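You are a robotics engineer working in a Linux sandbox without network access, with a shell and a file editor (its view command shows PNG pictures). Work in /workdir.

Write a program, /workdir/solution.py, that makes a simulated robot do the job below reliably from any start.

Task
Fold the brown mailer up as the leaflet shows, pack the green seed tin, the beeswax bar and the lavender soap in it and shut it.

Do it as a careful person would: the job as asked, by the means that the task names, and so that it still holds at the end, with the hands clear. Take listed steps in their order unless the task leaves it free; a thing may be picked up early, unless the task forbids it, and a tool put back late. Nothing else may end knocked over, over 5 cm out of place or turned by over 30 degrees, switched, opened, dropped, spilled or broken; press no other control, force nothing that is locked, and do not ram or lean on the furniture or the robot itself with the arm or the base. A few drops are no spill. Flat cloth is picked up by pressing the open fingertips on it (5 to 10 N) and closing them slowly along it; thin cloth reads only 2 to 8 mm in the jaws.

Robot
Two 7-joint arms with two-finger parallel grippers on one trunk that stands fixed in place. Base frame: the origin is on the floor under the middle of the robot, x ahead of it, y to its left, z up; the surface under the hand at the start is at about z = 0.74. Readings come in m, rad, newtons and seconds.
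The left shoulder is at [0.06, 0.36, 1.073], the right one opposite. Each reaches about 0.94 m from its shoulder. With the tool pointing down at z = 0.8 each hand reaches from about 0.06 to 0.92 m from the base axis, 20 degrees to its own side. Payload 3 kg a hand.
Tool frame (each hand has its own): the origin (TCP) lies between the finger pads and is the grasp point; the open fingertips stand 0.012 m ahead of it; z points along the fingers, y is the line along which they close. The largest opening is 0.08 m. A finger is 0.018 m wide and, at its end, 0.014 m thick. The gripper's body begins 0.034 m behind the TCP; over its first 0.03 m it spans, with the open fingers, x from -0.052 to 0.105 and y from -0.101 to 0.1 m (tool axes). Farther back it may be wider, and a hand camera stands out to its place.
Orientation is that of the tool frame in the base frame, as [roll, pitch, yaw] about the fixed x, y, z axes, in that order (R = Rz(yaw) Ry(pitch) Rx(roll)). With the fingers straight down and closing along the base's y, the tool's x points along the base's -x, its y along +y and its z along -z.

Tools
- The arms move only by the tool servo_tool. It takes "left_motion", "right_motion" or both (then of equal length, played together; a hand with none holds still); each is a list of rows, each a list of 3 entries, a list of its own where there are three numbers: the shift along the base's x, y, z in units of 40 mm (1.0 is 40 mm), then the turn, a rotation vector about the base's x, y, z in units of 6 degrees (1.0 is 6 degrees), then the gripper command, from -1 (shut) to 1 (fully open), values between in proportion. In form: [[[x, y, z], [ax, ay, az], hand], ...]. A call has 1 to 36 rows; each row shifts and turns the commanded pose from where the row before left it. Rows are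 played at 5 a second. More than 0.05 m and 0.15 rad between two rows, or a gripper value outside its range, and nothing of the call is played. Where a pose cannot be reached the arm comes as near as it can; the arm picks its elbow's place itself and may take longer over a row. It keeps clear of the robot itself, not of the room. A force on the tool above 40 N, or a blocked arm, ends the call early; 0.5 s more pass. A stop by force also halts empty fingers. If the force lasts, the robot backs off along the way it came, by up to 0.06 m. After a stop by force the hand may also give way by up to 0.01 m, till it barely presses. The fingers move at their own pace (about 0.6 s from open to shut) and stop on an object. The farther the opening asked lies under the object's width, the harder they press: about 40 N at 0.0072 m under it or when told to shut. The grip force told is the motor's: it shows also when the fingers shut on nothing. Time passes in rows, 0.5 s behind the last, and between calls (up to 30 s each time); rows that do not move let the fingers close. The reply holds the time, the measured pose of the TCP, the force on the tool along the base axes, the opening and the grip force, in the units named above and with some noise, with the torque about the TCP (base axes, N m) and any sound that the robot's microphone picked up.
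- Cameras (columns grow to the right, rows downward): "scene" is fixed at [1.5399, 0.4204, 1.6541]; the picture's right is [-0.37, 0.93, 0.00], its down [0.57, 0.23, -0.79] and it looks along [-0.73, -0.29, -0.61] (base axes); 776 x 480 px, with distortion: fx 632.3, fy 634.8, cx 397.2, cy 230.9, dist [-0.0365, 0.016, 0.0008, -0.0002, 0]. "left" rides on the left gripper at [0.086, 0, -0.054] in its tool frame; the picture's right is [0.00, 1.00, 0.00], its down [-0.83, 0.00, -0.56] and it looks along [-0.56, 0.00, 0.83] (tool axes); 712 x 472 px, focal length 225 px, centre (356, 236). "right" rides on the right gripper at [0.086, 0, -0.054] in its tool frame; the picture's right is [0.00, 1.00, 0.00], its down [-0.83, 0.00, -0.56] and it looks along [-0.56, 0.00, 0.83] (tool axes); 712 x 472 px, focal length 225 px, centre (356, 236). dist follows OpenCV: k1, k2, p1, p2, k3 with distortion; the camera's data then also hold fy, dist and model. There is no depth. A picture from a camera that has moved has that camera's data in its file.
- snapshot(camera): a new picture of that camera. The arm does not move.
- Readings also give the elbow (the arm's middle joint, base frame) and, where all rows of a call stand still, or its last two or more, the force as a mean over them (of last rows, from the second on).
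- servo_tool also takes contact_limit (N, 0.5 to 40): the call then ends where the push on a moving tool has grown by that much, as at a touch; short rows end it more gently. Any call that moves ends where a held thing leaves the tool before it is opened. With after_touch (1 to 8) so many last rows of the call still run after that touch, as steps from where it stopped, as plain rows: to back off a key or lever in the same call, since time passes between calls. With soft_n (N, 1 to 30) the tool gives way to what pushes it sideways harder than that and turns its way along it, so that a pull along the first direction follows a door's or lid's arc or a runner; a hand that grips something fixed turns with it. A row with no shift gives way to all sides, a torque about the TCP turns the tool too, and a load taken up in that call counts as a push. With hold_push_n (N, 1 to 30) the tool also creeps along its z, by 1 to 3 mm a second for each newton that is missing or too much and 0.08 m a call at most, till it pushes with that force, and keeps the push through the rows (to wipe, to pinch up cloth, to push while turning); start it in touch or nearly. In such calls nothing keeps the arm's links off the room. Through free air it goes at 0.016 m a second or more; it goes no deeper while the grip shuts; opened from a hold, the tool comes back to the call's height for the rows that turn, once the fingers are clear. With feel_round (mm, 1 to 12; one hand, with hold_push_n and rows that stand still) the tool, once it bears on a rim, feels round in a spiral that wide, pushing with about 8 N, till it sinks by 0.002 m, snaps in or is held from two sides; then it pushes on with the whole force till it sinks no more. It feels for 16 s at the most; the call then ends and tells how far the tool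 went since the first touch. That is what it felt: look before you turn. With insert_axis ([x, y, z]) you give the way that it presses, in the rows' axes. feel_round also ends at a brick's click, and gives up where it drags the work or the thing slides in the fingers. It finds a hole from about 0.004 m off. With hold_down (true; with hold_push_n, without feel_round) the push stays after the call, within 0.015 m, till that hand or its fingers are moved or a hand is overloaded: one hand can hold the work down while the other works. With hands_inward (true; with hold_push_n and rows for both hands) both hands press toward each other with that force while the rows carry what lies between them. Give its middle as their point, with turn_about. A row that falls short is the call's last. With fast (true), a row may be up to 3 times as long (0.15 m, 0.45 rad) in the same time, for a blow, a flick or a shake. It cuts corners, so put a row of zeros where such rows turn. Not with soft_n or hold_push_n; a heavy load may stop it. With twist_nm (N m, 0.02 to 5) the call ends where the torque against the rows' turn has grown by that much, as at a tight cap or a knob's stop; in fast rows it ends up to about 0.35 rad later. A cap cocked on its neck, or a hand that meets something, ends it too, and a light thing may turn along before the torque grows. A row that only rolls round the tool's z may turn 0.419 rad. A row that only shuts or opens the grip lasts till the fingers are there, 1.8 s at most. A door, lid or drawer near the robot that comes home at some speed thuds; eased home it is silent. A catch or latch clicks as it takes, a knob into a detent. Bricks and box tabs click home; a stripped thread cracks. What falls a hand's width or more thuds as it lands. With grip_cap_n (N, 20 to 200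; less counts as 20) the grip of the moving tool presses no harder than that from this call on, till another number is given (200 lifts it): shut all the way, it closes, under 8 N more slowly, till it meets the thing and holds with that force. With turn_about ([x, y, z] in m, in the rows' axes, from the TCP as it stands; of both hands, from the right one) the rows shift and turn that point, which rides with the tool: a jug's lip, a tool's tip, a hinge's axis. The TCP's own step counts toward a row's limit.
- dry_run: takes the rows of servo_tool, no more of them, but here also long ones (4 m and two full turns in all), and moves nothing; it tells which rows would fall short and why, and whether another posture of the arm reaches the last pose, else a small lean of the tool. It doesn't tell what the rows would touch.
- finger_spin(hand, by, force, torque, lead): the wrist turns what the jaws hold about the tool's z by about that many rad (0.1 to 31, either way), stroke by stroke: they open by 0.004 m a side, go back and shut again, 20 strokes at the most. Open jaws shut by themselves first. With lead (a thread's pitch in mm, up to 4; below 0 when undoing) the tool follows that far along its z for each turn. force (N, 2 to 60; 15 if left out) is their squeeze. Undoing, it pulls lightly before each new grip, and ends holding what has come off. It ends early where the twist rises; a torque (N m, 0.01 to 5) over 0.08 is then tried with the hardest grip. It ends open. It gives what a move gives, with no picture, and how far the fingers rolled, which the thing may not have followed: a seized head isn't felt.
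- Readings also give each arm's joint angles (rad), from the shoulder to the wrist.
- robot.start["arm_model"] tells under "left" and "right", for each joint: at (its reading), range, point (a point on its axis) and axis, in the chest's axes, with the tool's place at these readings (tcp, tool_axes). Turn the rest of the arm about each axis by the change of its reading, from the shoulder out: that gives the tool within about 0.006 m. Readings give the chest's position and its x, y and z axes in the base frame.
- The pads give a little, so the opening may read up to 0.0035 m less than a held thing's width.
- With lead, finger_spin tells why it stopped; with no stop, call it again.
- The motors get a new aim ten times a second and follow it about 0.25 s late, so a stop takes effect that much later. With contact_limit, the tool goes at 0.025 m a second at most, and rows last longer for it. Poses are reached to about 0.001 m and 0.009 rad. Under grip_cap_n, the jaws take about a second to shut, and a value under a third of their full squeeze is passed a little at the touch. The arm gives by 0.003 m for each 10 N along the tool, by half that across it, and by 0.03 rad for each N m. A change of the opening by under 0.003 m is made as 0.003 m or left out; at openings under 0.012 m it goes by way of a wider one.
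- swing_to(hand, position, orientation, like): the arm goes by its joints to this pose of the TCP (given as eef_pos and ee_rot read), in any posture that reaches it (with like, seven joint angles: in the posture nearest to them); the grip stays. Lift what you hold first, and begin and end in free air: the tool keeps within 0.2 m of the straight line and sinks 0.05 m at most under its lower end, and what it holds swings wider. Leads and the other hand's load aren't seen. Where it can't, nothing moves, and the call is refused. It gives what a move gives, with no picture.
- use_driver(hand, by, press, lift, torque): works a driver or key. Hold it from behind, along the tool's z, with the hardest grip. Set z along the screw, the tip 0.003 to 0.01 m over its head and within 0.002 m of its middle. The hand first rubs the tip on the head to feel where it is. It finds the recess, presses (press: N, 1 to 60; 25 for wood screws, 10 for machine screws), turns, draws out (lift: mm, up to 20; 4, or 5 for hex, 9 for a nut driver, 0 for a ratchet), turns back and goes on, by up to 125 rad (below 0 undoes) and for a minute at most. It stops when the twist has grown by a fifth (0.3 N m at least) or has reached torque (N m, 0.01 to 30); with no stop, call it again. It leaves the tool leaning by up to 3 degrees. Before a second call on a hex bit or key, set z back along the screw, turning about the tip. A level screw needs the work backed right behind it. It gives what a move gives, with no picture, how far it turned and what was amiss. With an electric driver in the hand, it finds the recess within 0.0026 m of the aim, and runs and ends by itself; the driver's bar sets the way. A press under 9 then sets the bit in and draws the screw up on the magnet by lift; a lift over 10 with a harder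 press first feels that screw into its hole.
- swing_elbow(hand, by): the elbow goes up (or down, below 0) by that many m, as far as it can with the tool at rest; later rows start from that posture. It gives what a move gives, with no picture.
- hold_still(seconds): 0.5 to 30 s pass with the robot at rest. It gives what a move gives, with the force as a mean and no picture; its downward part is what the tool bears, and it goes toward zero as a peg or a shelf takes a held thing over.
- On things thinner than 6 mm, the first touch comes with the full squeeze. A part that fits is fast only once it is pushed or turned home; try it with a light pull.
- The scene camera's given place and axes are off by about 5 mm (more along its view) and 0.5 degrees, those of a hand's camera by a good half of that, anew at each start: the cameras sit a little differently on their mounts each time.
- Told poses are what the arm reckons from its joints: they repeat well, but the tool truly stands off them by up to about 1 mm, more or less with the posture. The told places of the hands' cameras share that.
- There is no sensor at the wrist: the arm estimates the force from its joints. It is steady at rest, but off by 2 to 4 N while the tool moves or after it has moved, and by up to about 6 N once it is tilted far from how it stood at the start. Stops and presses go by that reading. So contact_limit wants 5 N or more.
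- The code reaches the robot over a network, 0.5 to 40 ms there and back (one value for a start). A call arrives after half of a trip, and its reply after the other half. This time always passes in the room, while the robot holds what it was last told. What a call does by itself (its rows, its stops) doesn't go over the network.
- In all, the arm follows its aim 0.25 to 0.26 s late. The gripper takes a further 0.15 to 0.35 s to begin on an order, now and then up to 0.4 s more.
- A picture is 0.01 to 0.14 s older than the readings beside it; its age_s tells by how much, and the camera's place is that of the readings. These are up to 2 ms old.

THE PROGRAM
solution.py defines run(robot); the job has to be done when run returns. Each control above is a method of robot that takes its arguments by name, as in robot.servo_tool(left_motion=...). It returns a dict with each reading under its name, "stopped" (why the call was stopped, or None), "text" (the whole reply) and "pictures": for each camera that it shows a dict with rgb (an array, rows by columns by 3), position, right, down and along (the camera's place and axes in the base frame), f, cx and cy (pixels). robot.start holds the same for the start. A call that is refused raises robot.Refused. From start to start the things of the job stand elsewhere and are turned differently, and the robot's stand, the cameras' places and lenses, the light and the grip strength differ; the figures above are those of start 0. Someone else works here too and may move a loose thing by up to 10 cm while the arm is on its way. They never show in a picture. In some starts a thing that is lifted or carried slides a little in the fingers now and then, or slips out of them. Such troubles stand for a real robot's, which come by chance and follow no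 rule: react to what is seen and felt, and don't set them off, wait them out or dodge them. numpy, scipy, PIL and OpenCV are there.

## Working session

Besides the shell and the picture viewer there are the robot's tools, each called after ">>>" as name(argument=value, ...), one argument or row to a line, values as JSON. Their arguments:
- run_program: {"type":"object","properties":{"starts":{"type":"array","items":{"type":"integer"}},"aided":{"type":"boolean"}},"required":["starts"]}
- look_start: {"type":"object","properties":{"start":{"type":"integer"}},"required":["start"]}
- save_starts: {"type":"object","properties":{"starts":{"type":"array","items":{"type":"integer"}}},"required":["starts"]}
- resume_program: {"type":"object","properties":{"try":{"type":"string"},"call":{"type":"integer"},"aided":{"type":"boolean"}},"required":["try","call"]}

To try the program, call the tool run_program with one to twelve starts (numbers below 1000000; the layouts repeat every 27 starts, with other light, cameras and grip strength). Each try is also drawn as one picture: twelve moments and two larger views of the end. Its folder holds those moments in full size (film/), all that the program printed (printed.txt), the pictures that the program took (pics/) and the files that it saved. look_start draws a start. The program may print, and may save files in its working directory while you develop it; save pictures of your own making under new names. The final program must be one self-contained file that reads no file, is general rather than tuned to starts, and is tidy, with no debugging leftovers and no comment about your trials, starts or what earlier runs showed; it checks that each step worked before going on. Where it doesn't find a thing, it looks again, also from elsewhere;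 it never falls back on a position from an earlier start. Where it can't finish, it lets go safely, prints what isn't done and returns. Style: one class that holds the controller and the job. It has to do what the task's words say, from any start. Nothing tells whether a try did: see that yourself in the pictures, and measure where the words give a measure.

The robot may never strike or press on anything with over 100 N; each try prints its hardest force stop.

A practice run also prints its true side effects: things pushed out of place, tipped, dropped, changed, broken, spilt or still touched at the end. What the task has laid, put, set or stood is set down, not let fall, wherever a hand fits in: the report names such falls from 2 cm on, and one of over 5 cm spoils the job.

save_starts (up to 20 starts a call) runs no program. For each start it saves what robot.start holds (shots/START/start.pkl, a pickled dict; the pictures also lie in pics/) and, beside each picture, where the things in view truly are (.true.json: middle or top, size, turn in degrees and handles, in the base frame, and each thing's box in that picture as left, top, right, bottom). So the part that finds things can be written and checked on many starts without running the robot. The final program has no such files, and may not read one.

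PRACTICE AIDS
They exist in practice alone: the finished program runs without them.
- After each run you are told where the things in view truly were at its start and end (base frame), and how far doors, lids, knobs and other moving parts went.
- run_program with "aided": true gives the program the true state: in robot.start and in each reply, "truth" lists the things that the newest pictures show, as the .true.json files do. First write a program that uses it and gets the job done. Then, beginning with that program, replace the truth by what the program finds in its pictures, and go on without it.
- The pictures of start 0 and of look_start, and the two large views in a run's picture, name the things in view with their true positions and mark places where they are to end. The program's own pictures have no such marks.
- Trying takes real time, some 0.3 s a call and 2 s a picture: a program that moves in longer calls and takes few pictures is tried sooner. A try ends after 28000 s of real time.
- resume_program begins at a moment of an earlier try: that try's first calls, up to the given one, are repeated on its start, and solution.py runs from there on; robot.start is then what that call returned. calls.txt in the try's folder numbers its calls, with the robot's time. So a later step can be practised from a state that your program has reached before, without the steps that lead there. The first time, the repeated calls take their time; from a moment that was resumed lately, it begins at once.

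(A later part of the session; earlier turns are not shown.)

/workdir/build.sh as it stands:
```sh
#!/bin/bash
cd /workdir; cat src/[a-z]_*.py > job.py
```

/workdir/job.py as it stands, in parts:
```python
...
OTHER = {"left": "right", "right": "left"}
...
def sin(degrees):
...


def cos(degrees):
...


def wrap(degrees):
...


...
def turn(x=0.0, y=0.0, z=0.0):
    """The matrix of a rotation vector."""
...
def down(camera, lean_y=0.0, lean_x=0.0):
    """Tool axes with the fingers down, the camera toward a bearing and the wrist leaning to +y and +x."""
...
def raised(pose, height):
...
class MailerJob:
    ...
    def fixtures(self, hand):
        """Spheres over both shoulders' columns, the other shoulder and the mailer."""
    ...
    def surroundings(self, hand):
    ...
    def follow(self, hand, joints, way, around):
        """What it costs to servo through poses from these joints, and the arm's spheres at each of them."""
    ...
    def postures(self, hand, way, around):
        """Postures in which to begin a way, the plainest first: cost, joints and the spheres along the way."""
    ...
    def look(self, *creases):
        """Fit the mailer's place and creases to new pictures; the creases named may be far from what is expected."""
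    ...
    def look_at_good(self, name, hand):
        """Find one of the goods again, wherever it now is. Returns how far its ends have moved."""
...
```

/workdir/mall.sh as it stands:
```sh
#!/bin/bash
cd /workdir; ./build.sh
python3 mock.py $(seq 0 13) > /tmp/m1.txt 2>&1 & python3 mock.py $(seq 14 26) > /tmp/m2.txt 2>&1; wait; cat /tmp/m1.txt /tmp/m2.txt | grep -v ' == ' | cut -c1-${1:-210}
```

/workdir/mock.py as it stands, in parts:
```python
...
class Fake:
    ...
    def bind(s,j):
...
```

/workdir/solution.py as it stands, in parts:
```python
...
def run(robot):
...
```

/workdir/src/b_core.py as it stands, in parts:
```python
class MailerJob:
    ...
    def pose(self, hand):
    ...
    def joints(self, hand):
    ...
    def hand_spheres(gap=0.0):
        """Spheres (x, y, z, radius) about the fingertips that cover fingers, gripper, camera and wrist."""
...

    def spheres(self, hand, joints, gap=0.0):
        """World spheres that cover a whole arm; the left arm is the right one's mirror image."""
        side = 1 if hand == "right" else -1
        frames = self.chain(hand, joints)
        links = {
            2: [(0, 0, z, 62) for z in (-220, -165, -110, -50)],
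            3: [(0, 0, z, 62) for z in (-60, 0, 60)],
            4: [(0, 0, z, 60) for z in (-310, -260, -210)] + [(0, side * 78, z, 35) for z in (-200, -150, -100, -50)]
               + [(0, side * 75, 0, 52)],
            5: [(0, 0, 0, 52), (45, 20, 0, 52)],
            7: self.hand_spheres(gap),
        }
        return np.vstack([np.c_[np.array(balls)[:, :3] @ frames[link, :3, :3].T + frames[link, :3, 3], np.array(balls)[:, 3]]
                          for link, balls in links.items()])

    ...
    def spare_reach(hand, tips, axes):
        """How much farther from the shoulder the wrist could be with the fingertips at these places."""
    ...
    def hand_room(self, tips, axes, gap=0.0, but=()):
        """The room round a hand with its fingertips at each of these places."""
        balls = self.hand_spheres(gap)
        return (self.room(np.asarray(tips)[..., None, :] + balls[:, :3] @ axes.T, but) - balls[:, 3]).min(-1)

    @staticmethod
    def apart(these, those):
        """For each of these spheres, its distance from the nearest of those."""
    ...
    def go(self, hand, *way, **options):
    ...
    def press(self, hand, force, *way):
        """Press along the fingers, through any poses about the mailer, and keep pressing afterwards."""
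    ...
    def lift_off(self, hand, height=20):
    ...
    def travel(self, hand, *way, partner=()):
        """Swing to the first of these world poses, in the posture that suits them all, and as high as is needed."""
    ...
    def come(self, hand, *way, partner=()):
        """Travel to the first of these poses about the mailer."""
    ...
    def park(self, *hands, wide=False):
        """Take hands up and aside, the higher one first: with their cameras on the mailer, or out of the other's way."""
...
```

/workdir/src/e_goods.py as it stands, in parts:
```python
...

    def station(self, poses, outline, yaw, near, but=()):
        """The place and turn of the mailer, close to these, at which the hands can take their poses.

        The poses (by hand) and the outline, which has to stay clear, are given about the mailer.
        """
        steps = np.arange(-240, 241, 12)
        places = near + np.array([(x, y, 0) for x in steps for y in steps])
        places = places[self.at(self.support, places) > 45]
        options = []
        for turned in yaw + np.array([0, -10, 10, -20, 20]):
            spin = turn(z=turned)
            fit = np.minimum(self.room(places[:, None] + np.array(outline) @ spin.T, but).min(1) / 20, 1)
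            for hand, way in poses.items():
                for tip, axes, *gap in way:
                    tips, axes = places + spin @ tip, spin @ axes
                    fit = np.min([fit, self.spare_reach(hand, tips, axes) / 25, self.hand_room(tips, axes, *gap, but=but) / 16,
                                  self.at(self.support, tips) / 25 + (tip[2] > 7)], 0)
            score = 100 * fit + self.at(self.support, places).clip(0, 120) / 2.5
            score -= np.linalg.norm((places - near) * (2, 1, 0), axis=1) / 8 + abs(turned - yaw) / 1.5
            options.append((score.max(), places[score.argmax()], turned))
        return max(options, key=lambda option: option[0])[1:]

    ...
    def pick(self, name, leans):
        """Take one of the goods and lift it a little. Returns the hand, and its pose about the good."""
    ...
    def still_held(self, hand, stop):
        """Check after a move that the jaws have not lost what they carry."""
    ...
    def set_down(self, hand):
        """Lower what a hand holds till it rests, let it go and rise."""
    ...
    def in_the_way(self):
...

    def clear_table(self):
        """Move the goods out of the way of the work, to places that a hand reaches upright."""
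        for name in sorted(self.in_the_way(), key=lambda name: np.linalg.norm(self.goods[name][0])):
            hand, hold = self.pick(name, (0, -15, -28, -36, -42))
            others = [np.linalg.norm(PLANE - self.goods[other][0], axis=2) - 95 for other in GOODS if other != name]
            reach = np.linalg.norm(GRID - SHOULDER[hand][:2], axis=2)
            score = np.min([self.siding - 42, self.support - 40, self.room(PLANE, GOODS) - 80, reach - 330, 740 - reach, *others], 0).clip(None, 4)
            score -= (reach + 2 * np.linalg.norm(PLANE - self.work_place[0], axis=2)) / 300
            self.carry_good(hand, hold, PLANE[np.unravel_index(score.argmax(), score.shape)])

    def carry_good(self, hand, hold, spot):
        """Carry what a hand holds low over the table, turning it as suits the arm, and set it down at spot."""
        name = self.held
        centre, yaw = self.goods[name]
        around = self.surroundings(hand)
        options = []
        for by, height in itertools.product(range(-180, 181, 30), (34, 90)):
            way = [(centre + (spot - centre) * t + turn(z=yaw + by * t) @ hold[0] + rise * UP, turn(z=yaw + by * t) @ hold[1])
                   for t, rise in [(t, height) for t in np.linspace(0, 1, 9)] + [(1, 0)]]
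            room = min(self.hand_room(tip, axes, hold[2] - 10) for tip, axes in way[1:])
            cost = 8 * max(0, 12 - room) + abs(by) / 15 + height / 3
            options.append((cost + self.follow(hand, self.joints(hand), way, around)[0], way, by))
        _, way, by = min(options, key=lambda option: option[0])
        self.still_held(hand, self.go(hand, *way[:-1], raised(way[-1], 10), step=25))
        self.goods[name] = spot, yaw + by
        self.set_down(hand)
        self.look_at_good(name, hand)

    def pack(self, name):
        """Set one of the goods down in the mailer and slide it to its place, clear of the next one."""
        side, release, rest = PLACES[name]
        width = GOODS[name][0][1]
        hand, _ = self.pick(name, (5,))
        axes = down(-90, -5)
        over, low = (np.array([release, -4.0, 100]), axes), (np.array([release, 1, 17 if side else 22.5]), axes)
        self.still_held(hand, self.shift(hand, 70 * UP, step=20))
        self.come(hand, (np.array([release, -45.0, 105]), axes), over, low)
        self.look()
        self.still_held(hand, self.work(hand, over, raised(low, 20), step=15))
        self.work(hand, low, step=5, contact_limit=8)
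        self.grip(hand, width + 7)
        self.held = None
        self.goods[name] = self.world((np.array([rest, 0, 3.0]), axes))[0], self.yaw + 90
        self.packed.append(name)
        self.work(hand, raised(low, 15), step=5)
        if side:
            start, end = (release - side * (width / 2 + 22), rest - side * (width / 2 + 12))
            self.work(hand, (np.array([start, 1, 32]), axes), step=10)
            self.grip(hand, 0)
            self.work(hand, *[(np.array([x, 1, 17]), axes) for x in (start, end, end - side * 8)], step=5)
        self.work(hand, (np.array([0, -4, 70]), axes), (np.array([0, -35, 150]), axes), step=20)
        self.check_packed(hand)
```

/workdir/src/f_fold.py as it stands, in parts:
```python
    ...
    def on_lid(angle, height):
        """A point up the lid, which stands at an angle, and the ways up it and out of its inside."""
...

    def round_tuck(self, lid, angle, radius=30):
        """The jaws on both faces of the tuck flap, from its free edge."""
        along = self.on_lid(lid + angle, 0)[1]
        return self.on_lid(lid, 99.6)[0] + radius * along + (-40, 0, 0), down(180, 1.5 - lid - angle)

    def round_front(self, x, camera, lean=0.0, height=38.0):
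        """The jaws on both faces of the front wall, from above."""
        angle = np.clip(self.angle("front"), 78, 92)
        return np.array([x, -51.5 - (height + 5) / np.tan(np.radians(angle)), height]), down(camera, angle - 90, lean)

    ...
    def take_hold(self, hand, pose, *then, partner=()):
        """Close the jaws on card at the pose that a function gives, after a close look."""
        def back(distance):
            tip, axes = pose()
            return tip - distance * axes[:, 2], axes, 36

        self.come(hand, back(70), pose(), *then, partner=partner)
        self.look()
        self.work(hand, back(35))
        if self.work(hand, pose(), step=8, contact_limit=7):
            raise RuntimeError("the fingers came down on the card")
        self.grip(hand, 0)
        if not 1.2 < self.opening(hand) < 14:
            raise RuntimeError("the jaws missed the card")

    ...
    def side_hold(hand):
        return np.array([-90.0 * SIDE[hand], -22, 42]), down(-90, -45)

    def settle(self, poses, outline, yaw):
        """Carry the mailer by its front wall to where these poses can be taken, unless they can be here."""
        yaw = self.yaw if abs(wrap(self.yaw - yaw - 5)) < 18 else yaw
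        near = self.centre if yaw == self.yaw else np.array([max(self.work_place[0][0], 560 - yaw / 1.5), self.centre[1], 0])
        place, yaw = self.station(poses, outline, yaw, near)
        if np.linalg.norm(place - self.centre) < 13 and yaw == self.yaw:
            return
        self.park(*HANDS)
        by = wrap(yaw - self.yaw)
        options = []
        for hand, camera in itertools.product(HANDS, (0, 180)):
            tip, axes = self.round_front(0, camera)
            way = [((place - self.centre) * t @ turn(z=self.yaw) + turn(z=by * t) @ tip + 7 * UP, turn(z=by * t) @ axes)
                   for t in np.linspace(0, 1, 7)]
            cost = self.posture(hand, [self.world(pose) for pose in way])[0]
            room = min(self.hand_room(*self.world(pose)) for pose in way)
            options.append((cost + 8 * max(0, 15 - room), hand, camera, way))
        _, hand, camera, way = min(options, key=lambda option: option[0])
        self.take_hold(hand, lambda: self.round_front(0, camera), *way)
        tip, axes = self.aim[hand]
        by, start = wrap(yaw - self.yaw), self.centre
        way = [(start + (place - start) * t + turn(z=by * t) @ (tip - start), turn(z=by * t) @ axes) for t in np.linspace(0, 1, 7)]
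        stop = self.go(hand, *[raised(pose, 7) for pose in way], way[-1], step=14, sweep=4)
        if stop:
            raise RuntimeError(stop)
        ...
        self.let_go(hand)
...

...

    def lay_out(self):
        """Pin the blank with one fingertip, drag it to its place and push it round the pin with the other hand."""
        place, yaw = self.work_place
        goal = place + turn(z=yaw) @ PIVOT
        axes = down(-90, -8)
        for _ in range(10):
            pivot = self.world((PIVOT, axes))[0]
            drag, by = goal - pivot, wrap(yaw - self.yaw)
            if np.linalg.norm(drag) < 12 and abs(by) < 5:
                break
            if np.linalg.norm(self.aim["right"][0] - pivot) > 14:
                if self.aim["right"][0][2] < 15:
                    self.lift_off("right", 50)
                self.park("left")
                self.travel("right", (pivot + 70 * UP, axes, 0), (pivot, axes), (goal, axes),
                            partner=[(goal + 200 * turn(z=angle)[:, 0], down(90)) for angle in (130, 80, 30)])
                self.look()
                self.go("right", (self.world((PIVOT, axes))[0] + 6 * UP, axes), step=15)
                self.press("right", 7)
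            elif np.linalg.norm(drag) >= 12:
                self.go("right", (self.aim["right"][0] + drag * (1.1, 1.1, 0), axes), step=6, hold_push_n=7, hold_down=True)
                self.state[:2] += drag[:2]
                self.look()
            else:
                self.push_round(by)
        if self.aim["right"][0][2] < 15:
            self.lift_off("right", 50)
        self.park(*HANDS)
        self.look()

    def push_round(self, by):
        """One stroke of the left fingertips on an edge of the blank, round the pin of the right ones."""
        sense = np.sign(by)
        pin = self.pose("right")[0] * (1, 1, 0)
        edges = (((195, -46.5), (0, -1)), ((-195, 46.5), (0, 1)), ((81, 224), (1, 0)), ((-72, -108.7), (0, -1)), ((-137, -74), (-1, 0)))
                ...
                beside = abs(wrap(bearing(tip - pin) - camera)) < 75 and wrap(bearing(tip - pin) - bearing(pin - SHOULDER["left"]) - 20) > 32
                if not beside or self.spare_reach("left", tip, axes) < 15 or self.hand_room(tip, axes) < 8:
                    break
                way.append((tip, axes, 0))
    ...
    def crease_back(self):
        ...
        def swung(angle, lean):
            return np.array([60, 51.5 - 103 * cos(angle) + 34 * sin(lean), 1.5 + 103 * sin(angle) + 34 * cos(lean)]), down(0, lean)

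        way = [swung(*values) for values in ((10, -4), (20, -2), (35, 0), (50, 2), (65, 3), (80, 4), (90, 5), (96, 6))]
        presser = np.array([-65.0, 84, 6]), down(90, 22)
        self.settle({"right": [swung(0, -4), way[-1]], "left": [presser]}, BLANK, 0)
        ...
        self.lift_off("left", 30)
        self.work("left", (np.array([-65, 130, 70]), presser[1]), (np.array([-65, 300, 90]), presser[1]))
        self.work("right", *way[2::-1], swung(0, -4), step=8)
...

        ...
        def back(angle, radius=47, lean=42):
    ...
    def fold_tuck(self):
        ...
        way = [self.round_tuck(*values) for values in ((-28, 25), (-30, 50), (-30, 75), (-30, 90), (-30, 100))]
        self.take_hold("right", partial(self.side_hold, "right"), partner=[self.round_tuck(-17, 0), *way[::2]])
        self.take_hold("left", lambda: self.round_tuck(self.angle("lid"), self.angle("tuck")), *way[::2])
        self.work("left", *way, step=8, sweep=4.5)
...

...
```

```bash
cd /workdir && cat > dbg2.py <<'EOF'
from mock import *
n=int(sys.argv[1]); key=sys.argv[2]
class D(Mock):
    def posture(s,hand,way,partner=()):
        if s.robot.step.startswith(key):
            print(hand,way[0][0],len(way),len(partner))
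            for c,q,sh in sorted(s.postures(hand,way,s.fixtures(hand) if partner else s.surroundings(hand)),key=lambda o:o[0])[:5]: print('    ',round(c),q*100)
            if partner:
                for c,q,sh in sorted(s.postures(OTHER[hand],partner,s.fixtures(OTHER[hand])),key=lambda o:o[0])[:5]: print('   P',round(c),q*100)
        r=super().posture(hand,way,partner)
        if s.robot.step.startswith(key): print('  ->',round(r[0]),r[1]*100)
        return r
Fake.step=''
r=Fake(pickle.load(open(f'shots/{n}/start.pkl','rb'))); j=D(r); j.n=n; j.looks=0; j.verbose=0; r.bind(j); j.run()
EOF
python3 dbg2.py 3 "folding the tuck" | cut -c1-150; tail -n 1 runs/053_start14/joints.txt; grep -n "def run" -A40 runs/053_start14/solution.py | tail -28
```

```text
 3 laying the blank out   [562. -20.  -0.] c16 1s arms=-8[Lbox-Rbulge travel:436<push_round:1060<lay_out:1028]
 3 standing both walls up [562. -20.  -0.] c20 1s link=-19[lw6-card fold_walls:1150]
 3 folding a wing         [620.  40. -90.] c26 1s joint=3[l7 travel:438<take_hold:940<fold_wing:1311]
right [549. -50.  91.] 2 4
     114 [ 169.   88. -104.  244.  -22.  -33.  127.]
     125 [ -55.   91.  118.  232. -218.  107.  208.]
     130 [ -53.   88.  116.  232. -217.  105.  208.]
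     131 [ 172.   94. -114.  241.  -52.  -35.  158.]
     132 [102.  64. -14. 225. 114. -58. -28.]
   P 21 [ -5. 109.  86.  94. -57. 163. -95.]
   P 26 [ -3. 107.  81.  95. -52. 162. -97.]
   P 27 [-14. 126. 122.  92. -90. 175. -86.]
   P 84 [  16.   95.   38.   97.  -17.  156. -110.]
   P 92 [  11.   98.   50.   96.  -27.  157. -107.]
  -> 135 [ 169.   88. -104.  244.  -22.  -33.  127.]
left [736.  80. 249.] 5 0
     451 [  24.  121.   61.   33.  -43.  193. -111.]
     494 [  27.  119.   43.   34.  -27.  192. -113.]
     1192 [  32.  118.   15.   34.   -1.  191. -117.]
     1247 [  33.  118.   10.   34.    3.  191. -118.]
     1454 [  37.  118.   -6.   34.   17.  192. -120.]
  -> 451 [  24.  121.   61.   33.  -43.  193. -111.]
 3 folding the tuck flap  [620.  40. -90.] c5 1s  FAIL no free way for the left hand travel:449<take_hold:940<fold_tuck:1329 NOTDONE
Not done: folding the tuck flap, packing the lavender soap, packing the green seed tin, packing the beeswax bar, shutting the lid
[[0.648, 0.1061, 0.9651], [2.572, 0.001, 1.602], [-0.695, 0.653, 1.213, 2.084, -1.484, 0.747, -0.11], [0.5774, -0.0279, 0.7911], [3.136, 0.784, -3.108], [1.098, 0.838, -0.278, 2.107, 0.953, -0.489, -0.07]]
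10:def run(robot):
11-    x=X(robot); x.snap('scene'); x.reloc(); x.g['right']=-1
12-    letgo(x,'left',-.2); x.mv('left',tip(x,(-220,-40,150),tool(x.B,-90))); x.snap('scene'); x.reloc(); B=x.B
13-    for side,w,h,S in((-1,'left','right','left'),):
14-        N=(S+' lid wing','lid','tuck flap','back wall')
15-        roll(x,h,-side)
16-        x.reloc(); ph=ang(x,'lid')
17-        V=lambda *a,**k:wing(x,side,*a,**k)
18-        a=V(-25,48,38,ph,0,out=45)
19-        x.mv(w,(*tip(x,(side*200,-20,140),a[1]),-1),a); x.mv(w,V(-25,48,38,ph,0),step=.012); log('behind',x.brief(w,*N))
20-        W=((10,48,38,ph+4,0),(30,45,37,ph+10,-5),(55,40,35,ph+12,-20),(90,34,33,-10,-45),(120,30,32,-20,-62),(140,30,32,-27,-72),(150,30,32,-31,-78))
21-        for a in W:
22-            x.mv(w,V(*a),step=.008); log(a[0],x.brief(w,*N),x.T['brown mailer']['yaw'])
23-        x.take(robot.hold_still(seconds=10)); x.snap('scene'); x.angles('held')
24-        x.mv(w,V(*W[5]),V(*W[4]),V(90,34,33,-20,-45),V(75,34,38,-20,-45),step=.01); p,R=x.cmd[w]; x.mv(w,(p+x.B@[side*.06,-.06,.03],R)); x.snap('scene'); x.angles('free')
25-    ph=ang(x,'lid'); w='left'; N=('tuck flap','lid','back wall')
26-    def T(ph,ta,d=30):
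27-        H,u,f=lidf(ph); om=ph-1.5+ta
28-        return tip(x,H+u*99.6+d*np.array([0,-sin(om),cos(om)])+[-40,0,0],tool(x.B,180,-om))
29-    a=T(ph,0,80); x.mv(w,(*tip(x,(-170,20,230),a[1]),0),a); x.mv(w,T(ph,0),step=.012); x.grip(w,-1); log('tuck',x.brief(w,*N))
30-    for a in((-28,25),(-30,50),(-30,75),(-30,90),(-30,100)):
31-        x.mv(w,T(*a),step=.008,turn=.08); log(a,x.brief(w,*N))
32-    x.take(robot.hold_still(seconds=8)); x.snap('scene')
33-    x.mv(w,T(-28,80),T(-26,60),step=.008,turn=.08); x.grip(w,-.3); x.mv(w,T(-26,60,80),step=.006); x.snap('scene'); x.angles('free'); x.snap('left')
```

```bash
cd /workdir && python3 - <<'EOF'
p='/workdir/src/e_goods.py'; s=open(p).read()
s=s.replace("def station(self, poses, outline, yaw, near, but=()):","def station(self, poses, outline, yaw, near, but=(), stay=0):")
s=s.replace('''            options.append((score.max(), places[score.argmax()], turned))''','''            score += stay * (turned == yaw) * (places == near).all(1)
            options.append((score.max(), places[score.argmax()], turned))''')
old=s[s.index('    def clear_table(self):'):s.index('    def pack(self, name):')]
new='''    def clear_table(self):
        """Move the goods out of the way of the work, to places that a hand reaches upright."""
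        for name in sorted(self.in_the_way(), key=lambda name: np.linalg.norm(self.goods[name][0])):
            hand, hold = self.pick(name, (0, -15, -28, -36, -42))
            options = []
            for spot in itertools.islice(self.spots(hand), 5):
                options += [(cost + 6 * len(options) / 12, *more) for cost, *more in self.carries(hand, hold, spot)]
                if min(option[0] for option in options) < 45:
                    break
            _, way, place = min(options, key=lambda option: option[0])
            self.travel(hand, *way[::2])
            self.still_held(hand, self.go(hand, *way[1:-1], raised(way[-1], 10), step=25))
            self.goods[name] = place
            self.set_down(hand)
            self.look_at_good(name, hand)

    def spots(self, hand):
        """Free places for what a hand holds, the best first."""
        others = [np.linalg.norm(PLANE - centre, axis=2) - 95 for name, (centre, _) in self.goods.items() if name != self.held]
        reach = np.linalg.norm(GRID - SHOULDER[hand][:2], axis=2)
        score = np.min([self.siding - 42, self.support - 40, self.room(PLANE, GOODS) - 90, reach - 330, 740 - reach, *others], 0)
        score = score.clip(None, 4) - (reach + 2 * np.linalg.norm(PLANE - self.work_place[0], axis=2)) / 300
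        while True:
            spot = PLANE[np.unravel_index(score.argmax(), score.shape)]
            yield spot
            score[np.linalg.norm(PLANE - spot, axis=2) < 70] = -np.inf

    def carries(self, hand, hold, spot):
        """Ways to carry what a hand holds low over the table to a spot: cost, poses, and how it then lies."""
        centre, yaw = self.goods[self.held]
        bend = (self.work_place[0] - (centre + spot) / 2) * (np.linalg.norm(spot - centre) > 250)
        for by in range(-150, 181, 30):
            way = [(centre + (spot - centre) * t + 2 * t * (1 - t) * bend + turn(z=yaw + by * t) @ hold[0] + rise * UP,
                    turn(z=yaw + by * t) @ hold[1]) for t, rise in [(t, 36) for t in np.linspace(0, 1, 10)] + [(1, 0)]]
            room = min(self.hand_room(tip, axes, hold[2] - 10) for tip, axes in way[1:])
            yield abs(by) / 15 + (1000 - room if room < 8 else self.posture(hand, way[::2])[0]), way, (spot, yaw + by)

'''
s=s.replace(old,new); open(p,'w').write(s)

p='/workdir/src/f_fold.py'; s=open(p).read()
s=s.replace("self.come(hand, back(70), pose(), *then, partner=partner)","self.come(hand, raised(back(35), 35), pose(), *then, partner=partner)")
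s=s.replace("-22, 42]), down(-90, -45)","-22, 42]), down(-90, -38)")
s=s.replace("560 - yaw / 1.5)","560 - yaw / 3)").replace("self.station(poses, outline, yaw, near)","self.station(poses, outline, yaw, near, stay=35 * (yaw == self.yaw))")
s=s.replace('''        self.take_hold("right", partial(self.side_hold, "right"), partner=[self.round_tuck(-17, 0), *way[::2]])
''','''        poses = [self.round_tuck(-17, 0, 85), *way[::2]]
        self.settle({"left": poses, "right": [self.side_hold("right")]}, BOX, -90)
        self.take_hold("right", partial(self.side_hold, "right"), partner=poses)
''')
s=s.replace("radius * along + (-40, 0, 0)","radius * along + (-48, 0, 0)")
old=s[s.index('    def lay_out(self):'):s.index('    def push_round(self, by):')]
new='''    def lay_out(self):
        """Pin the blank with one fingertip, drag it to its place and push it round the pin with the other hand."""
        place, yaw = self.work_place
        goal = place + turn(z=yaw) @ PIVOT
        pinning = None
        for _ in range(10):
            pivot = self.centre + turn(z=self.yaw) @ PIVOT
            drag, by = goal - pivot, wrap(yaw - self.yaw)
            if np.linalg.norm(drag) < 12 and abs(by) < 5:
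                break
            hand = "right" if np.linalg.norm(drag) < 12 or self.spare_reach("right", pivot, down(-90, -8)) > 12 else "left"
            axes = down(90 * SIDE[hand], 8 * SIDE[hand])
            if hand != pinning or np.linalg.norm(self.aim[hand][0] - pivot) > 14:
                if pinning:
                    self.lift_off(pinning, 50)
                self.park(OTHER[hand])
                pushes = [(goal + 200 * turn(z=angle)[:, 0], down(90)) for angle in (130, 80, 30) if hand == "right"]
                self.travel(hand, (pivot + 70 * UP, axes, 0), (pivot, axes), (goal, axes), partner=pushes)
                self.look()
                self.go(hand, (self.centre + turn(z=self.yaw) @ PIVOT + 6 * UP, axes), step=15)
                self.press(hand, 7)
                pinning = hand
            elif np.linalg.norm(drag) >= 12:
                self.go(hand, (self.aim[hand][0] + drag * (1.1, 1.1, 0), axes), step=6, hold_push_n=7, hold_down=True)
                self.state[:2] += drag[:2]
                self.look()
            else:
                self.push_round(by)
        if pinning:
            self.lift_off(pinning, 50)
        self.park(*HANDS)
        self.look()

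'''
s=s.replace(old,new)
s=s.replace('''                if not beside or self.spare_reach("left", tip, axes) < 15 or self.hand_room(tip, axes) < 8:
''','''                balls = np.vstack([self.hand_at(tip + rise * UP, axes) for rise in (0, 100)])
                if not beside or min(self.spare_reach("left", tip, axes), self.hand_room(tip, axes), self.apart(balls, other).min()) < 12:
''').replace('''        options = []
        for (point, normal), camera''','''        other = self.spheres("right", self.joints("right"))
        options = []
        for (point, normal), camera''')
s=s.replace('''return np.array([60, 51.5 - 103 * cos(angle) + 34 * sin(lean), 1.5 + 103 * sin(angle) + 34 * cos(lean)]), down(0, lean)''','''return np.array([-55, 51.5 - 103 * cos(angle) + 34 * sin(lean), 1.5 + 103 * sin(angle) + 34 * cos(lean)]), down(180, lean, -12)''')
s=s.replace("presser = np.array([-65.0, 84, 6]), down(90, 22)","presser = np.array([65.0, 84, 6]), down(90, 22)")
s=s.replace("(np.array([-65, 130, 70]), presser[1]), (np.array([-65, 300, 90]), presser[1]))","(np.array([65, 130, 70]), presser[1]), (np.array([65, 300, 90]), presser[1]))")
open(p,'w').write(s)
p='/workdir/src/b_core.py'; s=open(p).read()
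s=s.replace('''    def spheres(self, hand, joints, gap=0.0):''','''    def hand_at(self, tip, axes, gap=0.0):
        balls = self.hand_spheres(gap)
        return np.c_[tip + balls[:, :3] @ axes.T, balls[:, 3]]

    def spheres(self, hand, joints, gap=0.0):''')
open(p,'w').write(s)
p='/workdir/src/e_goods.py'; s=open(p).read()
s=s.replace('''            balls = self.hand_spheres(gap)
            balls[:, :3] = tip + balls[:, :3] @ axes.T
            room = min(self.hand_room(tip, axes, gap, but=[name]), self.apart(balls, card).min() if len(card) else 99)
''','''            room = min(self.hand_room(tip, axes, gap, but=[name]), self.apart(self.hand_at(tip, axes, gap), card).min() if len(card) else 99)
''')
open(p,'w').write(s)
EOF
time ./mall.sh 200 | grep -v lw6-card
```

```text
 0 laying the blank out   [561.  -5.   0.] c26 2s joint=0[r1 travel:440<lay_out:1033] miss=-150[travel:440<lay_out:1033]
 0 creasing the back wall [561.  -5.   0.] c22 1s arms=-29[Lbulge-Rbody crease_back:1135]
 0 folding a wing         [602.  67. -90.] c16 1s joint=3[r5 fold_wing:1332]
 1 creasing the back wall [561. -28.   0.] c21 1s arms=-25[Lbulge-Rbody crease_back:1135]
 1 folding a wing         [590.  68. -90.] c16 1s joint=0[r5 fold_wing:1332]
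 2 creasing the back wall [564.  82.   0.] c19 1s arms=-29[Lbar-Rwrist crease_back:1135]
 2 folding a wing         [590.  70. -90.] c25 1s joint=0[r5 fold_wing:1332]
 3 creasing the back wall [562. -20.   0.] c21 1s arms=-27[Lbulge-Rbody crease_back:1135]
 3 folding a wing         [590.  40. -90.] c26 1s joint=0[r5 fold_wing:1332]
 4 creasing the back wall [657. 107.  -0.] c29 1s arms=-35[Lbulge-Rbox crease_back:1135]
 4 folding a wing         [656. 131. -90.] c17 1s joint=0[l5 fold_wing:1332]
 5 creasing the back wall [558.   5.   0.] c22 1s arms=-29[Lbulge-Rbody crease_back:1135]
 5 folding a wing         [590.  29. -90.] c25 1s joint=0[r5 fold_wing:1332]
 6 creasing the back wall [549.  33.   0.] c19 1s arms=-34[Lbulge-Rbox crease_back:1135]
 6 folding a wing         [590.  57. -90.] c25 1s joint=0[r5 fold_wing:1332]
 7 creasing the back wall [559. 154.   0.] c28 1s arms=-25[Lfore-Rwrist crease_back:1135]
 7 folding the tuck flap  [590. 226. -90.] c20 1s joint=0[l5 fold_tuck:1349]
 8 creasing the back wall [566. 140.   0.] c19 1s arms=-27[Lfore-Rwrist crease_back:1135]
 9 creasing the back wall [559.  11.  -0.] c31 1s arms=-30[Lbulge-Rbody crease_back:1135]
 9 folding a wing         [590.  71. -90.] c16 1s joint=0[r5 fold_wing:1332]
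10 creasing the back wall [565. 179.   0.] c19 1s arms=-31[Lfore-Rwrist crease_back:1135]
10 folding a wing         [590. 179. -90.] c25 1s joint=1[r6 fold_wing:1332]
11 creasing the back wall [568. 151.   0.] c19 1s arms=-28[Lbar-Rwrist crease_back:1135]
11 folding a wing         [590. 163. -70.] c25 1s arms=-1[Lwrist-Rbulge fold_wing:1332]
12 creasing the back wall [645. 127.   0.] c20 1s arms=-38[Lbulge-Rbox crease_back:1135]
13 creasing the back wall [557.  27.   0.] c22 1s arms=-32[Lbulge-Rbody crease_back:1135]
13 folding a wing         [590.  51. -90.] c25 1s joint=0[r5 fold_wing:1332]
14 creasing the back wall [565. -34.   0.] c22 1s arms=-26[Lbulge-Rbody crease_back:1135]
14 folding a wing         [602.  38. -90.] c16 1s joint=0[r5 fold_wing:1332]
15 creasing the back wall [556. 123.  -0.] c19 1s arms=-23[Lbar-Rwrist crease_back:1135]
15 folding the tuck flap  [ 590.  207. -100.] c21 1s joint=0[l5 fold_tuck:1349] miss=-23[fold_tuck:1349]
16 creasing the back wall [564. 128.   0.] c19 1s arms=-27[Lbar-Rwrist crease_back:1135]
17 making room            [487. -79.   6.] c26 2s room=-68[clear_table:818] joint=0[r4 set_down:802<clear_table:820]
17 laying the blank out   [559.  -6.   0.] c13 1s joint=0[r4 travel:440<lay_out:1033] miss=-25[travel:440<lay_out:1033]
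17 creasing the back wall [559.  -6.   0.] c22 1s arms=-28[Lbulge-Rbody crease_back:1135]
17 folding a wing         [ 578.   78. -100.] c16 1s joint=0[r5 fold_wing:1332]
17 packing the beeswax ba [ 578.   78. -100.] c0 1s  FAIL no free way for the right hand travel:453<pick:771<pack:848 NOTDONE
18 creasing the back wall [567.  38.   0.] c19 1s arms=-34[Lbulge-Rbox crease_back:1135]
18 folding a wing         [590.  38. -90.] c25 1s joint=0[r5 fold_wing:1332]
19 creasing the back wall [560.  78.   0.] c19 1s arms=-28[Lbar-Rwrist crease_back:1135]
19 folding a wing         [590.  66. -90.] c26 1s joint=0[r5 fold_wing:1332]
20 creasing the back wall [567.  58.   0.] c19 1s arms=-32[Lbulge-Rbox crease_back:1135]
20 folding a wing         [590.  58. -90.] c25 1s joint=0[r5 fold_wing:1332]
21 creasing the back wall [551. -21.  -0.] c22 1s arms=-24[Lbulge-Rbody crease_back:1135]
22 creasing the back wall [567. -11.  -0.] c21 1s arms=-29[Lbulge-Rbody crease_back:1135]
22 folding a wing         [602.  49. -90.] c16 1s joint=0[r5 fold_wing:1332]
23 creasing the back wall [ 561. -100.    0.] c21 1s arms=-18[Lbulge-Rbody crease_back:1135]
24 laying the blank out   [545.  -2.   0.] c14 1s joint=0[r1 travel:440<lay_out:1033] miss=-52[travel:440<lay_out:1033]
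24 creasing the back wall [545.  -2.   0.] c22 1s arms=-25[Lbulge-Rbody crease_back:1135]
24 folding a wing         [590.  70. -90.] c26 1s joint=0[r5 fold_wing:1332]
24 packing the beeswax ba [590.  70. -90.] c6 1s joint=0[r3 travel:442<pick:771<pack:848] miss=-54[pick:775<pack:848] FAIL the right hand fell short pick:775<pack:848 NOTDONE
25 creasing the back wall [560. 220.   0.] c19 1s arms=-35[Lbulge-Rbody crease_back:1138]
25 folding the tuck flap  [590. 280. -90.] c22 1s joint=0[l5 fold_tuck:1349] miss=-22[fold_tuck:1349]
25 packing the lavender s [590. 280. -90.] c7 1s  FAIL no free way for the right hand travel:453<pack:852 NOTDONE
26 creasing the back wall [563.  97.  -0.] c19 1s arms=-28[Lbar-Rwrist crease_back:1135]
26 folding a wing         [590.  97. -90.] c25 1s joint=1[r5 fold_wing:1332]
real	4m29.737s
user	8m30.464s
sys	0m0.491s
```

```bash
cd /workdir && python3 - <<'EOF'
p='/workdir/src/f_fold.py'; s=open(p).read()
s=s.replace('''return np.array([-55, 51.5 - 103 * cos(angle) + 34 * sin(lean), 1.5 + 103 * sin(angle) + 34 * cos(lean)]), down(180, lean, -12)''','''return np.array([60, 51.5 - 103 * cos(angle) + 34 * sin(lean), 1.5 + 103 * sin(angle) + 34 * cos(lean)]), down(0, lean)''')
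s=s.replace("presser = np.array([65.0, 84, 6]), down(90, 22)","presser = np.array([-65.0, 84, 6]), down(90, 22)")
s=s.replace("(np.array([65, 130, 70]), presser[1]), (np.array([65, 300, 90]), presser[1]))","(np.array([-65, 130, 70]), presser[1]), (np.array([-65, 300, 90]), presser[1]))")
s=s.replace("560 - yaw / 3)","560 - yaw / 1.7)")
old=s[s.index('    def round_tuck('):s.index('    def round_front(')]
new='''    def round_tuck(self, lid, angle):
        """The jaws on both faces of the tuck flap, from its left corner."""
        along = self.on_lid(lid + angle, 0)[1]
        return self.on_lid(lid, 99.6)[0] + 26 * along + (-58, 0, 0), turn(x=lid + angle - 1.5) @ down(0, 0, -55)

'''
s=s.replace(old,new).replace("self.round_tuck(-17, 0, 85)","self.round_tuck(-17, 0)")
open(p,'w').write(s)
EOF
./build.sh; python3 mock.py 0 17 24 -tmak | cut -c1-150 | grep -v 'pick:\|set_down'
```

```text
    l [430.  97. 150.] cam 18 lean 0 [  62.    2.    0.  255.   -0.   57. -221.] travel:440<clear_table:817
    l [430.  97.  42.] cam 18 lean 0 [  62.   32.    0.  253.   -0.   29. -221.] travel:442<clear_table:817
    l [296. 110.  16.] cam 18 lean 0 [  80.   26.    0.  285.   -3.    3. -199.] clear_table:818
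    r [ 810. -166.  150.] cam -101 lean 0 [  25.   93.   -0.  107.    0.  114. -113.] travel:440<clear_table:817
    r [ 810. -166.   42.] cam -101 lean 0 [  25.  110.   -0.  104.    0.  100. -113.] travel:442<clear_table:817
    r [ 336. -142.   16.] cam -41 lean 0 [  47.   28.    9.  281.  -42.    6. -145.] clear_table:818
    r [ 899. -129.  150.] cam 7 lean 36 [  34.  100.   -9.  119.   -9.   33. -288.] travel:440<clear_table:817
    r [ 899. -129.   45.] cam 7 lean 36 [  44.  126.  -26.  104.   25.   25. -305.] travel:442<clear_table:817
    r [263.  15.  19.] cam 7 lean 36 [ 232.   84.  -67.  253.  138.  -14. -282.] clear_table:818
 0 laying the blank out   [561.  -5.   0.] c26 2s joint=0[r1 travel:440<lay_out:1033] miss=-150[travel:440<lay_out:1033]
 0 standing both walls up [561.  -5.   0.] c20 1s link=-18[lw6-card fold_walls:1167]
 0 == calls 396 looks 53 robot 968s cpu 20s
    l [725. 111. 150.] cam 64 lean 0 [  36.   68.    0.  152.   -0.   95. -167.] travel:440<clear_table:817
    l [725. 111.  42.] cam 64 lean 0 [  36.   86.    0.  150.   -0.   78. -167.] travel:442<clear_table:817
    l [268.   6.  16.] cam 64 lean 0 [ 98.  34.   4. 265.  -8.  15. -92.] clear_table:818
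    r [822. -60. 150.] cam 4 lean 15 [  41.   94.   -4.  113.   -7.   82. -278.] travel:440<clear_table:817
    r [822. -60.  44.] cam 4 lean 15 [  60.  116.  -35.  107.   33.   71. -294.] travel:442<clear_table:817
    r [ 345. -539.   18.] cam -26 lean 15 [ -38.   38.  -28.  297.  -32.  -47. -300.] clear_table:818
17 laying the blank out   [559.  -6.   0.] c13 1s joint=0[r4 travel:440<lay_out:1033] miss=-25[travel:440<lay_out:1033]
17 standing both walls up [559.  -6.   0.] c20 1s link=-18[lw6-card fold_walls:1167]
17 == calls 346 looks 48 robot 846s cpu 14s
    l [816. 106. 150.] cam -62 lean 28 [ 53.  86. -35. 135.  90.  79. 180.] travel:440<clear_table:817
    l [816. 106.  45.] cam -62 lean 28 [ 50. 105. -30. 127. 100.  69. 170.] travel:442<clear_table:817
    l [272. -16.  19.] cam -92 lean 28 [ 94.  39.  16. 246. 220.  23.  43.] clear_table:818
    r [869. -19. 150.] cam 28 lean 42 [  34.  103.    9.  121.    6.   18. -333.] travel:440<clear_table:817
    r [869. -19.  45.] cam 28 lean 42 [  27.  128.   18.  103.  -21.   11. -317.] travel:442<clear_table:817
    r [ 331. -148.   19.] cam -32 lean 42 [ 243.  103.  -87.  276.  102.   19. -196.] clear_table:818
24 laying the blank out   [545.  -2.   0.] c14 1s joint=0[r1 travel:440<lay_out:1033] miss=-52[travel:440<lay_out:1033]
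24 == calls 353 looks 48 robot 864s cpu 15s
```

```bash
cd /workdir && python3 - <<'EOF'
p='/workdir/src/e_goods.py'; s=open(p).read()
old=s[s.index('    def clear_table(self):'):s.index('    def pack(self, name):')]
new='''    def clear_table(self):
        """Move the goods out of the way of the work, to places that a hand reaches upright."""
        for name in sorted(self.in_the_way(), key=lambda name: np.linalg.norm(self.goods[name][0])):
            hand, hold = self.pick(name, (0, -15, -28, -36, -42))
            options = []
            for rank, spot in zip(range(4), self.spots(hand)):
                options += [(cost + 6 * rank, *more) for cost, *more in self.carries(hand, hold, spot)]
                if min(option[0] for option in options) < 45:
                    break
            cost, way, place = min(options, key=lambda option: option[0])
            if self.follow(hand, self.joints(hand), way[::2], self.surroundings(hand))[0] > cost + 10:
                self.still_held(hand, self.go(hand, way[0], step=15))
                self.travel(hand, *way[::2])
            self.still_held(hand, self.go(hand, *way[:-1], raised(way[-1], 10), step=25))
            self.goods[name] = place
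            self.set_down(hand)
            self.look_at_good(name, hand)

    def spots(self, hand):
        """Free places for what a hand holds, the best first."""
        others = [np.linalg.norm(PLANE - centre, axis=2) - 84 for name, (centre, _) in self.goods.items() if name != self.held]
        reach, away = np.linalg.norm(GRID - SHOULDER[hand][:2], axis=2), np.linalg.norm(PLANE - self.work_place[0], axis=2)
        score = np.min([self.siding - 40, self.support - 38, self.room(PLANE, GOODS) - 90, reach - 320, 740 - reach, 420 - away, *others], 0)
        score = score.clip(None, 4) - (reach + 2 * away) / 300
        while True:
            spot = PLANE[np.unravel_index(score.argmax(), score.shape)]
            yield spot
            score[np.linalg.norm(PLANE - spot, axis=2) < 60] = -np.inf

    def carries(self, hand, hold, spot):
        """Ways to carry what a hand holds low over the table to a spot: cost, poses, and how it then lies."""
        centre, yaw = self.goods[self.held]
        bend = (self.work_place[0] - (centre + spot) / 2) * (np.linalg.norm(spot - centre) > 250)
        for by in sorted(range(-180, 181, 30), key=abs):
            way = []
            for t, rise in [(t, 36) for t in np.linspace(0, 1, 10)] + [(1, 0)]:
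                spin = turn(z=yaw + by * np.clip(2 * t - 0.2, 0, 1))
                way.append((centre + (spot - centre) * t + 2 * t * (1 - t) * bend + spin @ hold[0] + rise * UP, spin @ hold[1]))
            room = min(self.hand_room(tip, axes, hold[2] - 10) for tip, axes in way[1:])
            cost = abs(by) / 15 + (1000 - room if room < 8 else self.posture(hand, way[::2])[0])
            yield cost, way, (spot, yaw + by)
            if cost < 15:
                return

'''
s=s.replace(old,new); open(p,'w').write(s)
EOF
time ./mall.sh 200 | grep -v lw6-card
```

```text
 5 folding a wing         [613.  29. -90.] c25 1s joint=3[r5 fold_wing:1339]
 7 packing the lavender s [613. 226. -90.] c10 0s miss=-15[pack:862] FAIL the right hand fell short pack:862 NOTDONE
12 folding the ears in    [656. -17. -90.] c28 2s room=1[fold_ears:1223]
15 folding a wing         [ 613.  207. -100.] c16 1s joint=1[r6 fold_wing:1343]
15 packing the lavender s [ 613.  207. -100.] c13 0s joint=0[r4 pack:870] miss=-111[pack:870] FAIL the right hand fell short pack:870
21 folding a wing         [613.   3. -90.] c25 1s joint=0[r5 fold_wing:1339]
23 making room            [ 608. -101.  150.] c36 3s joint=2[r4 travel:440<pick:771<clear_table:810]
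24 laying the blank out   [545.  -2.   0.] c14 1s joint=0[r1 travel:440<lay_out:1040] miss=-52[travel:440<lay_out:1040]
24 packing the beeswax ba [613.  70. -90.] c15 1s joint=0[r7 pack:858] miss=-7[travel:440<pack:859]
24 shutting the lid       [560.  70.   0.] c40 1s arms=-3[Lbulge-Rbulge travel:442<shut:1378]
25 laying the blank out   [560. 220.   0.] c18 1s arms=0[Lwrist-Rfinger travel:442<lay_out:1040]
25 packing the lavender s [613. 280. -90.] c7 1s  FAIL no free way for the right hand travel:453<pack:859 NOTDONE
real	3m38.469s
user	6m52.564s
sys	0m0.397s
```

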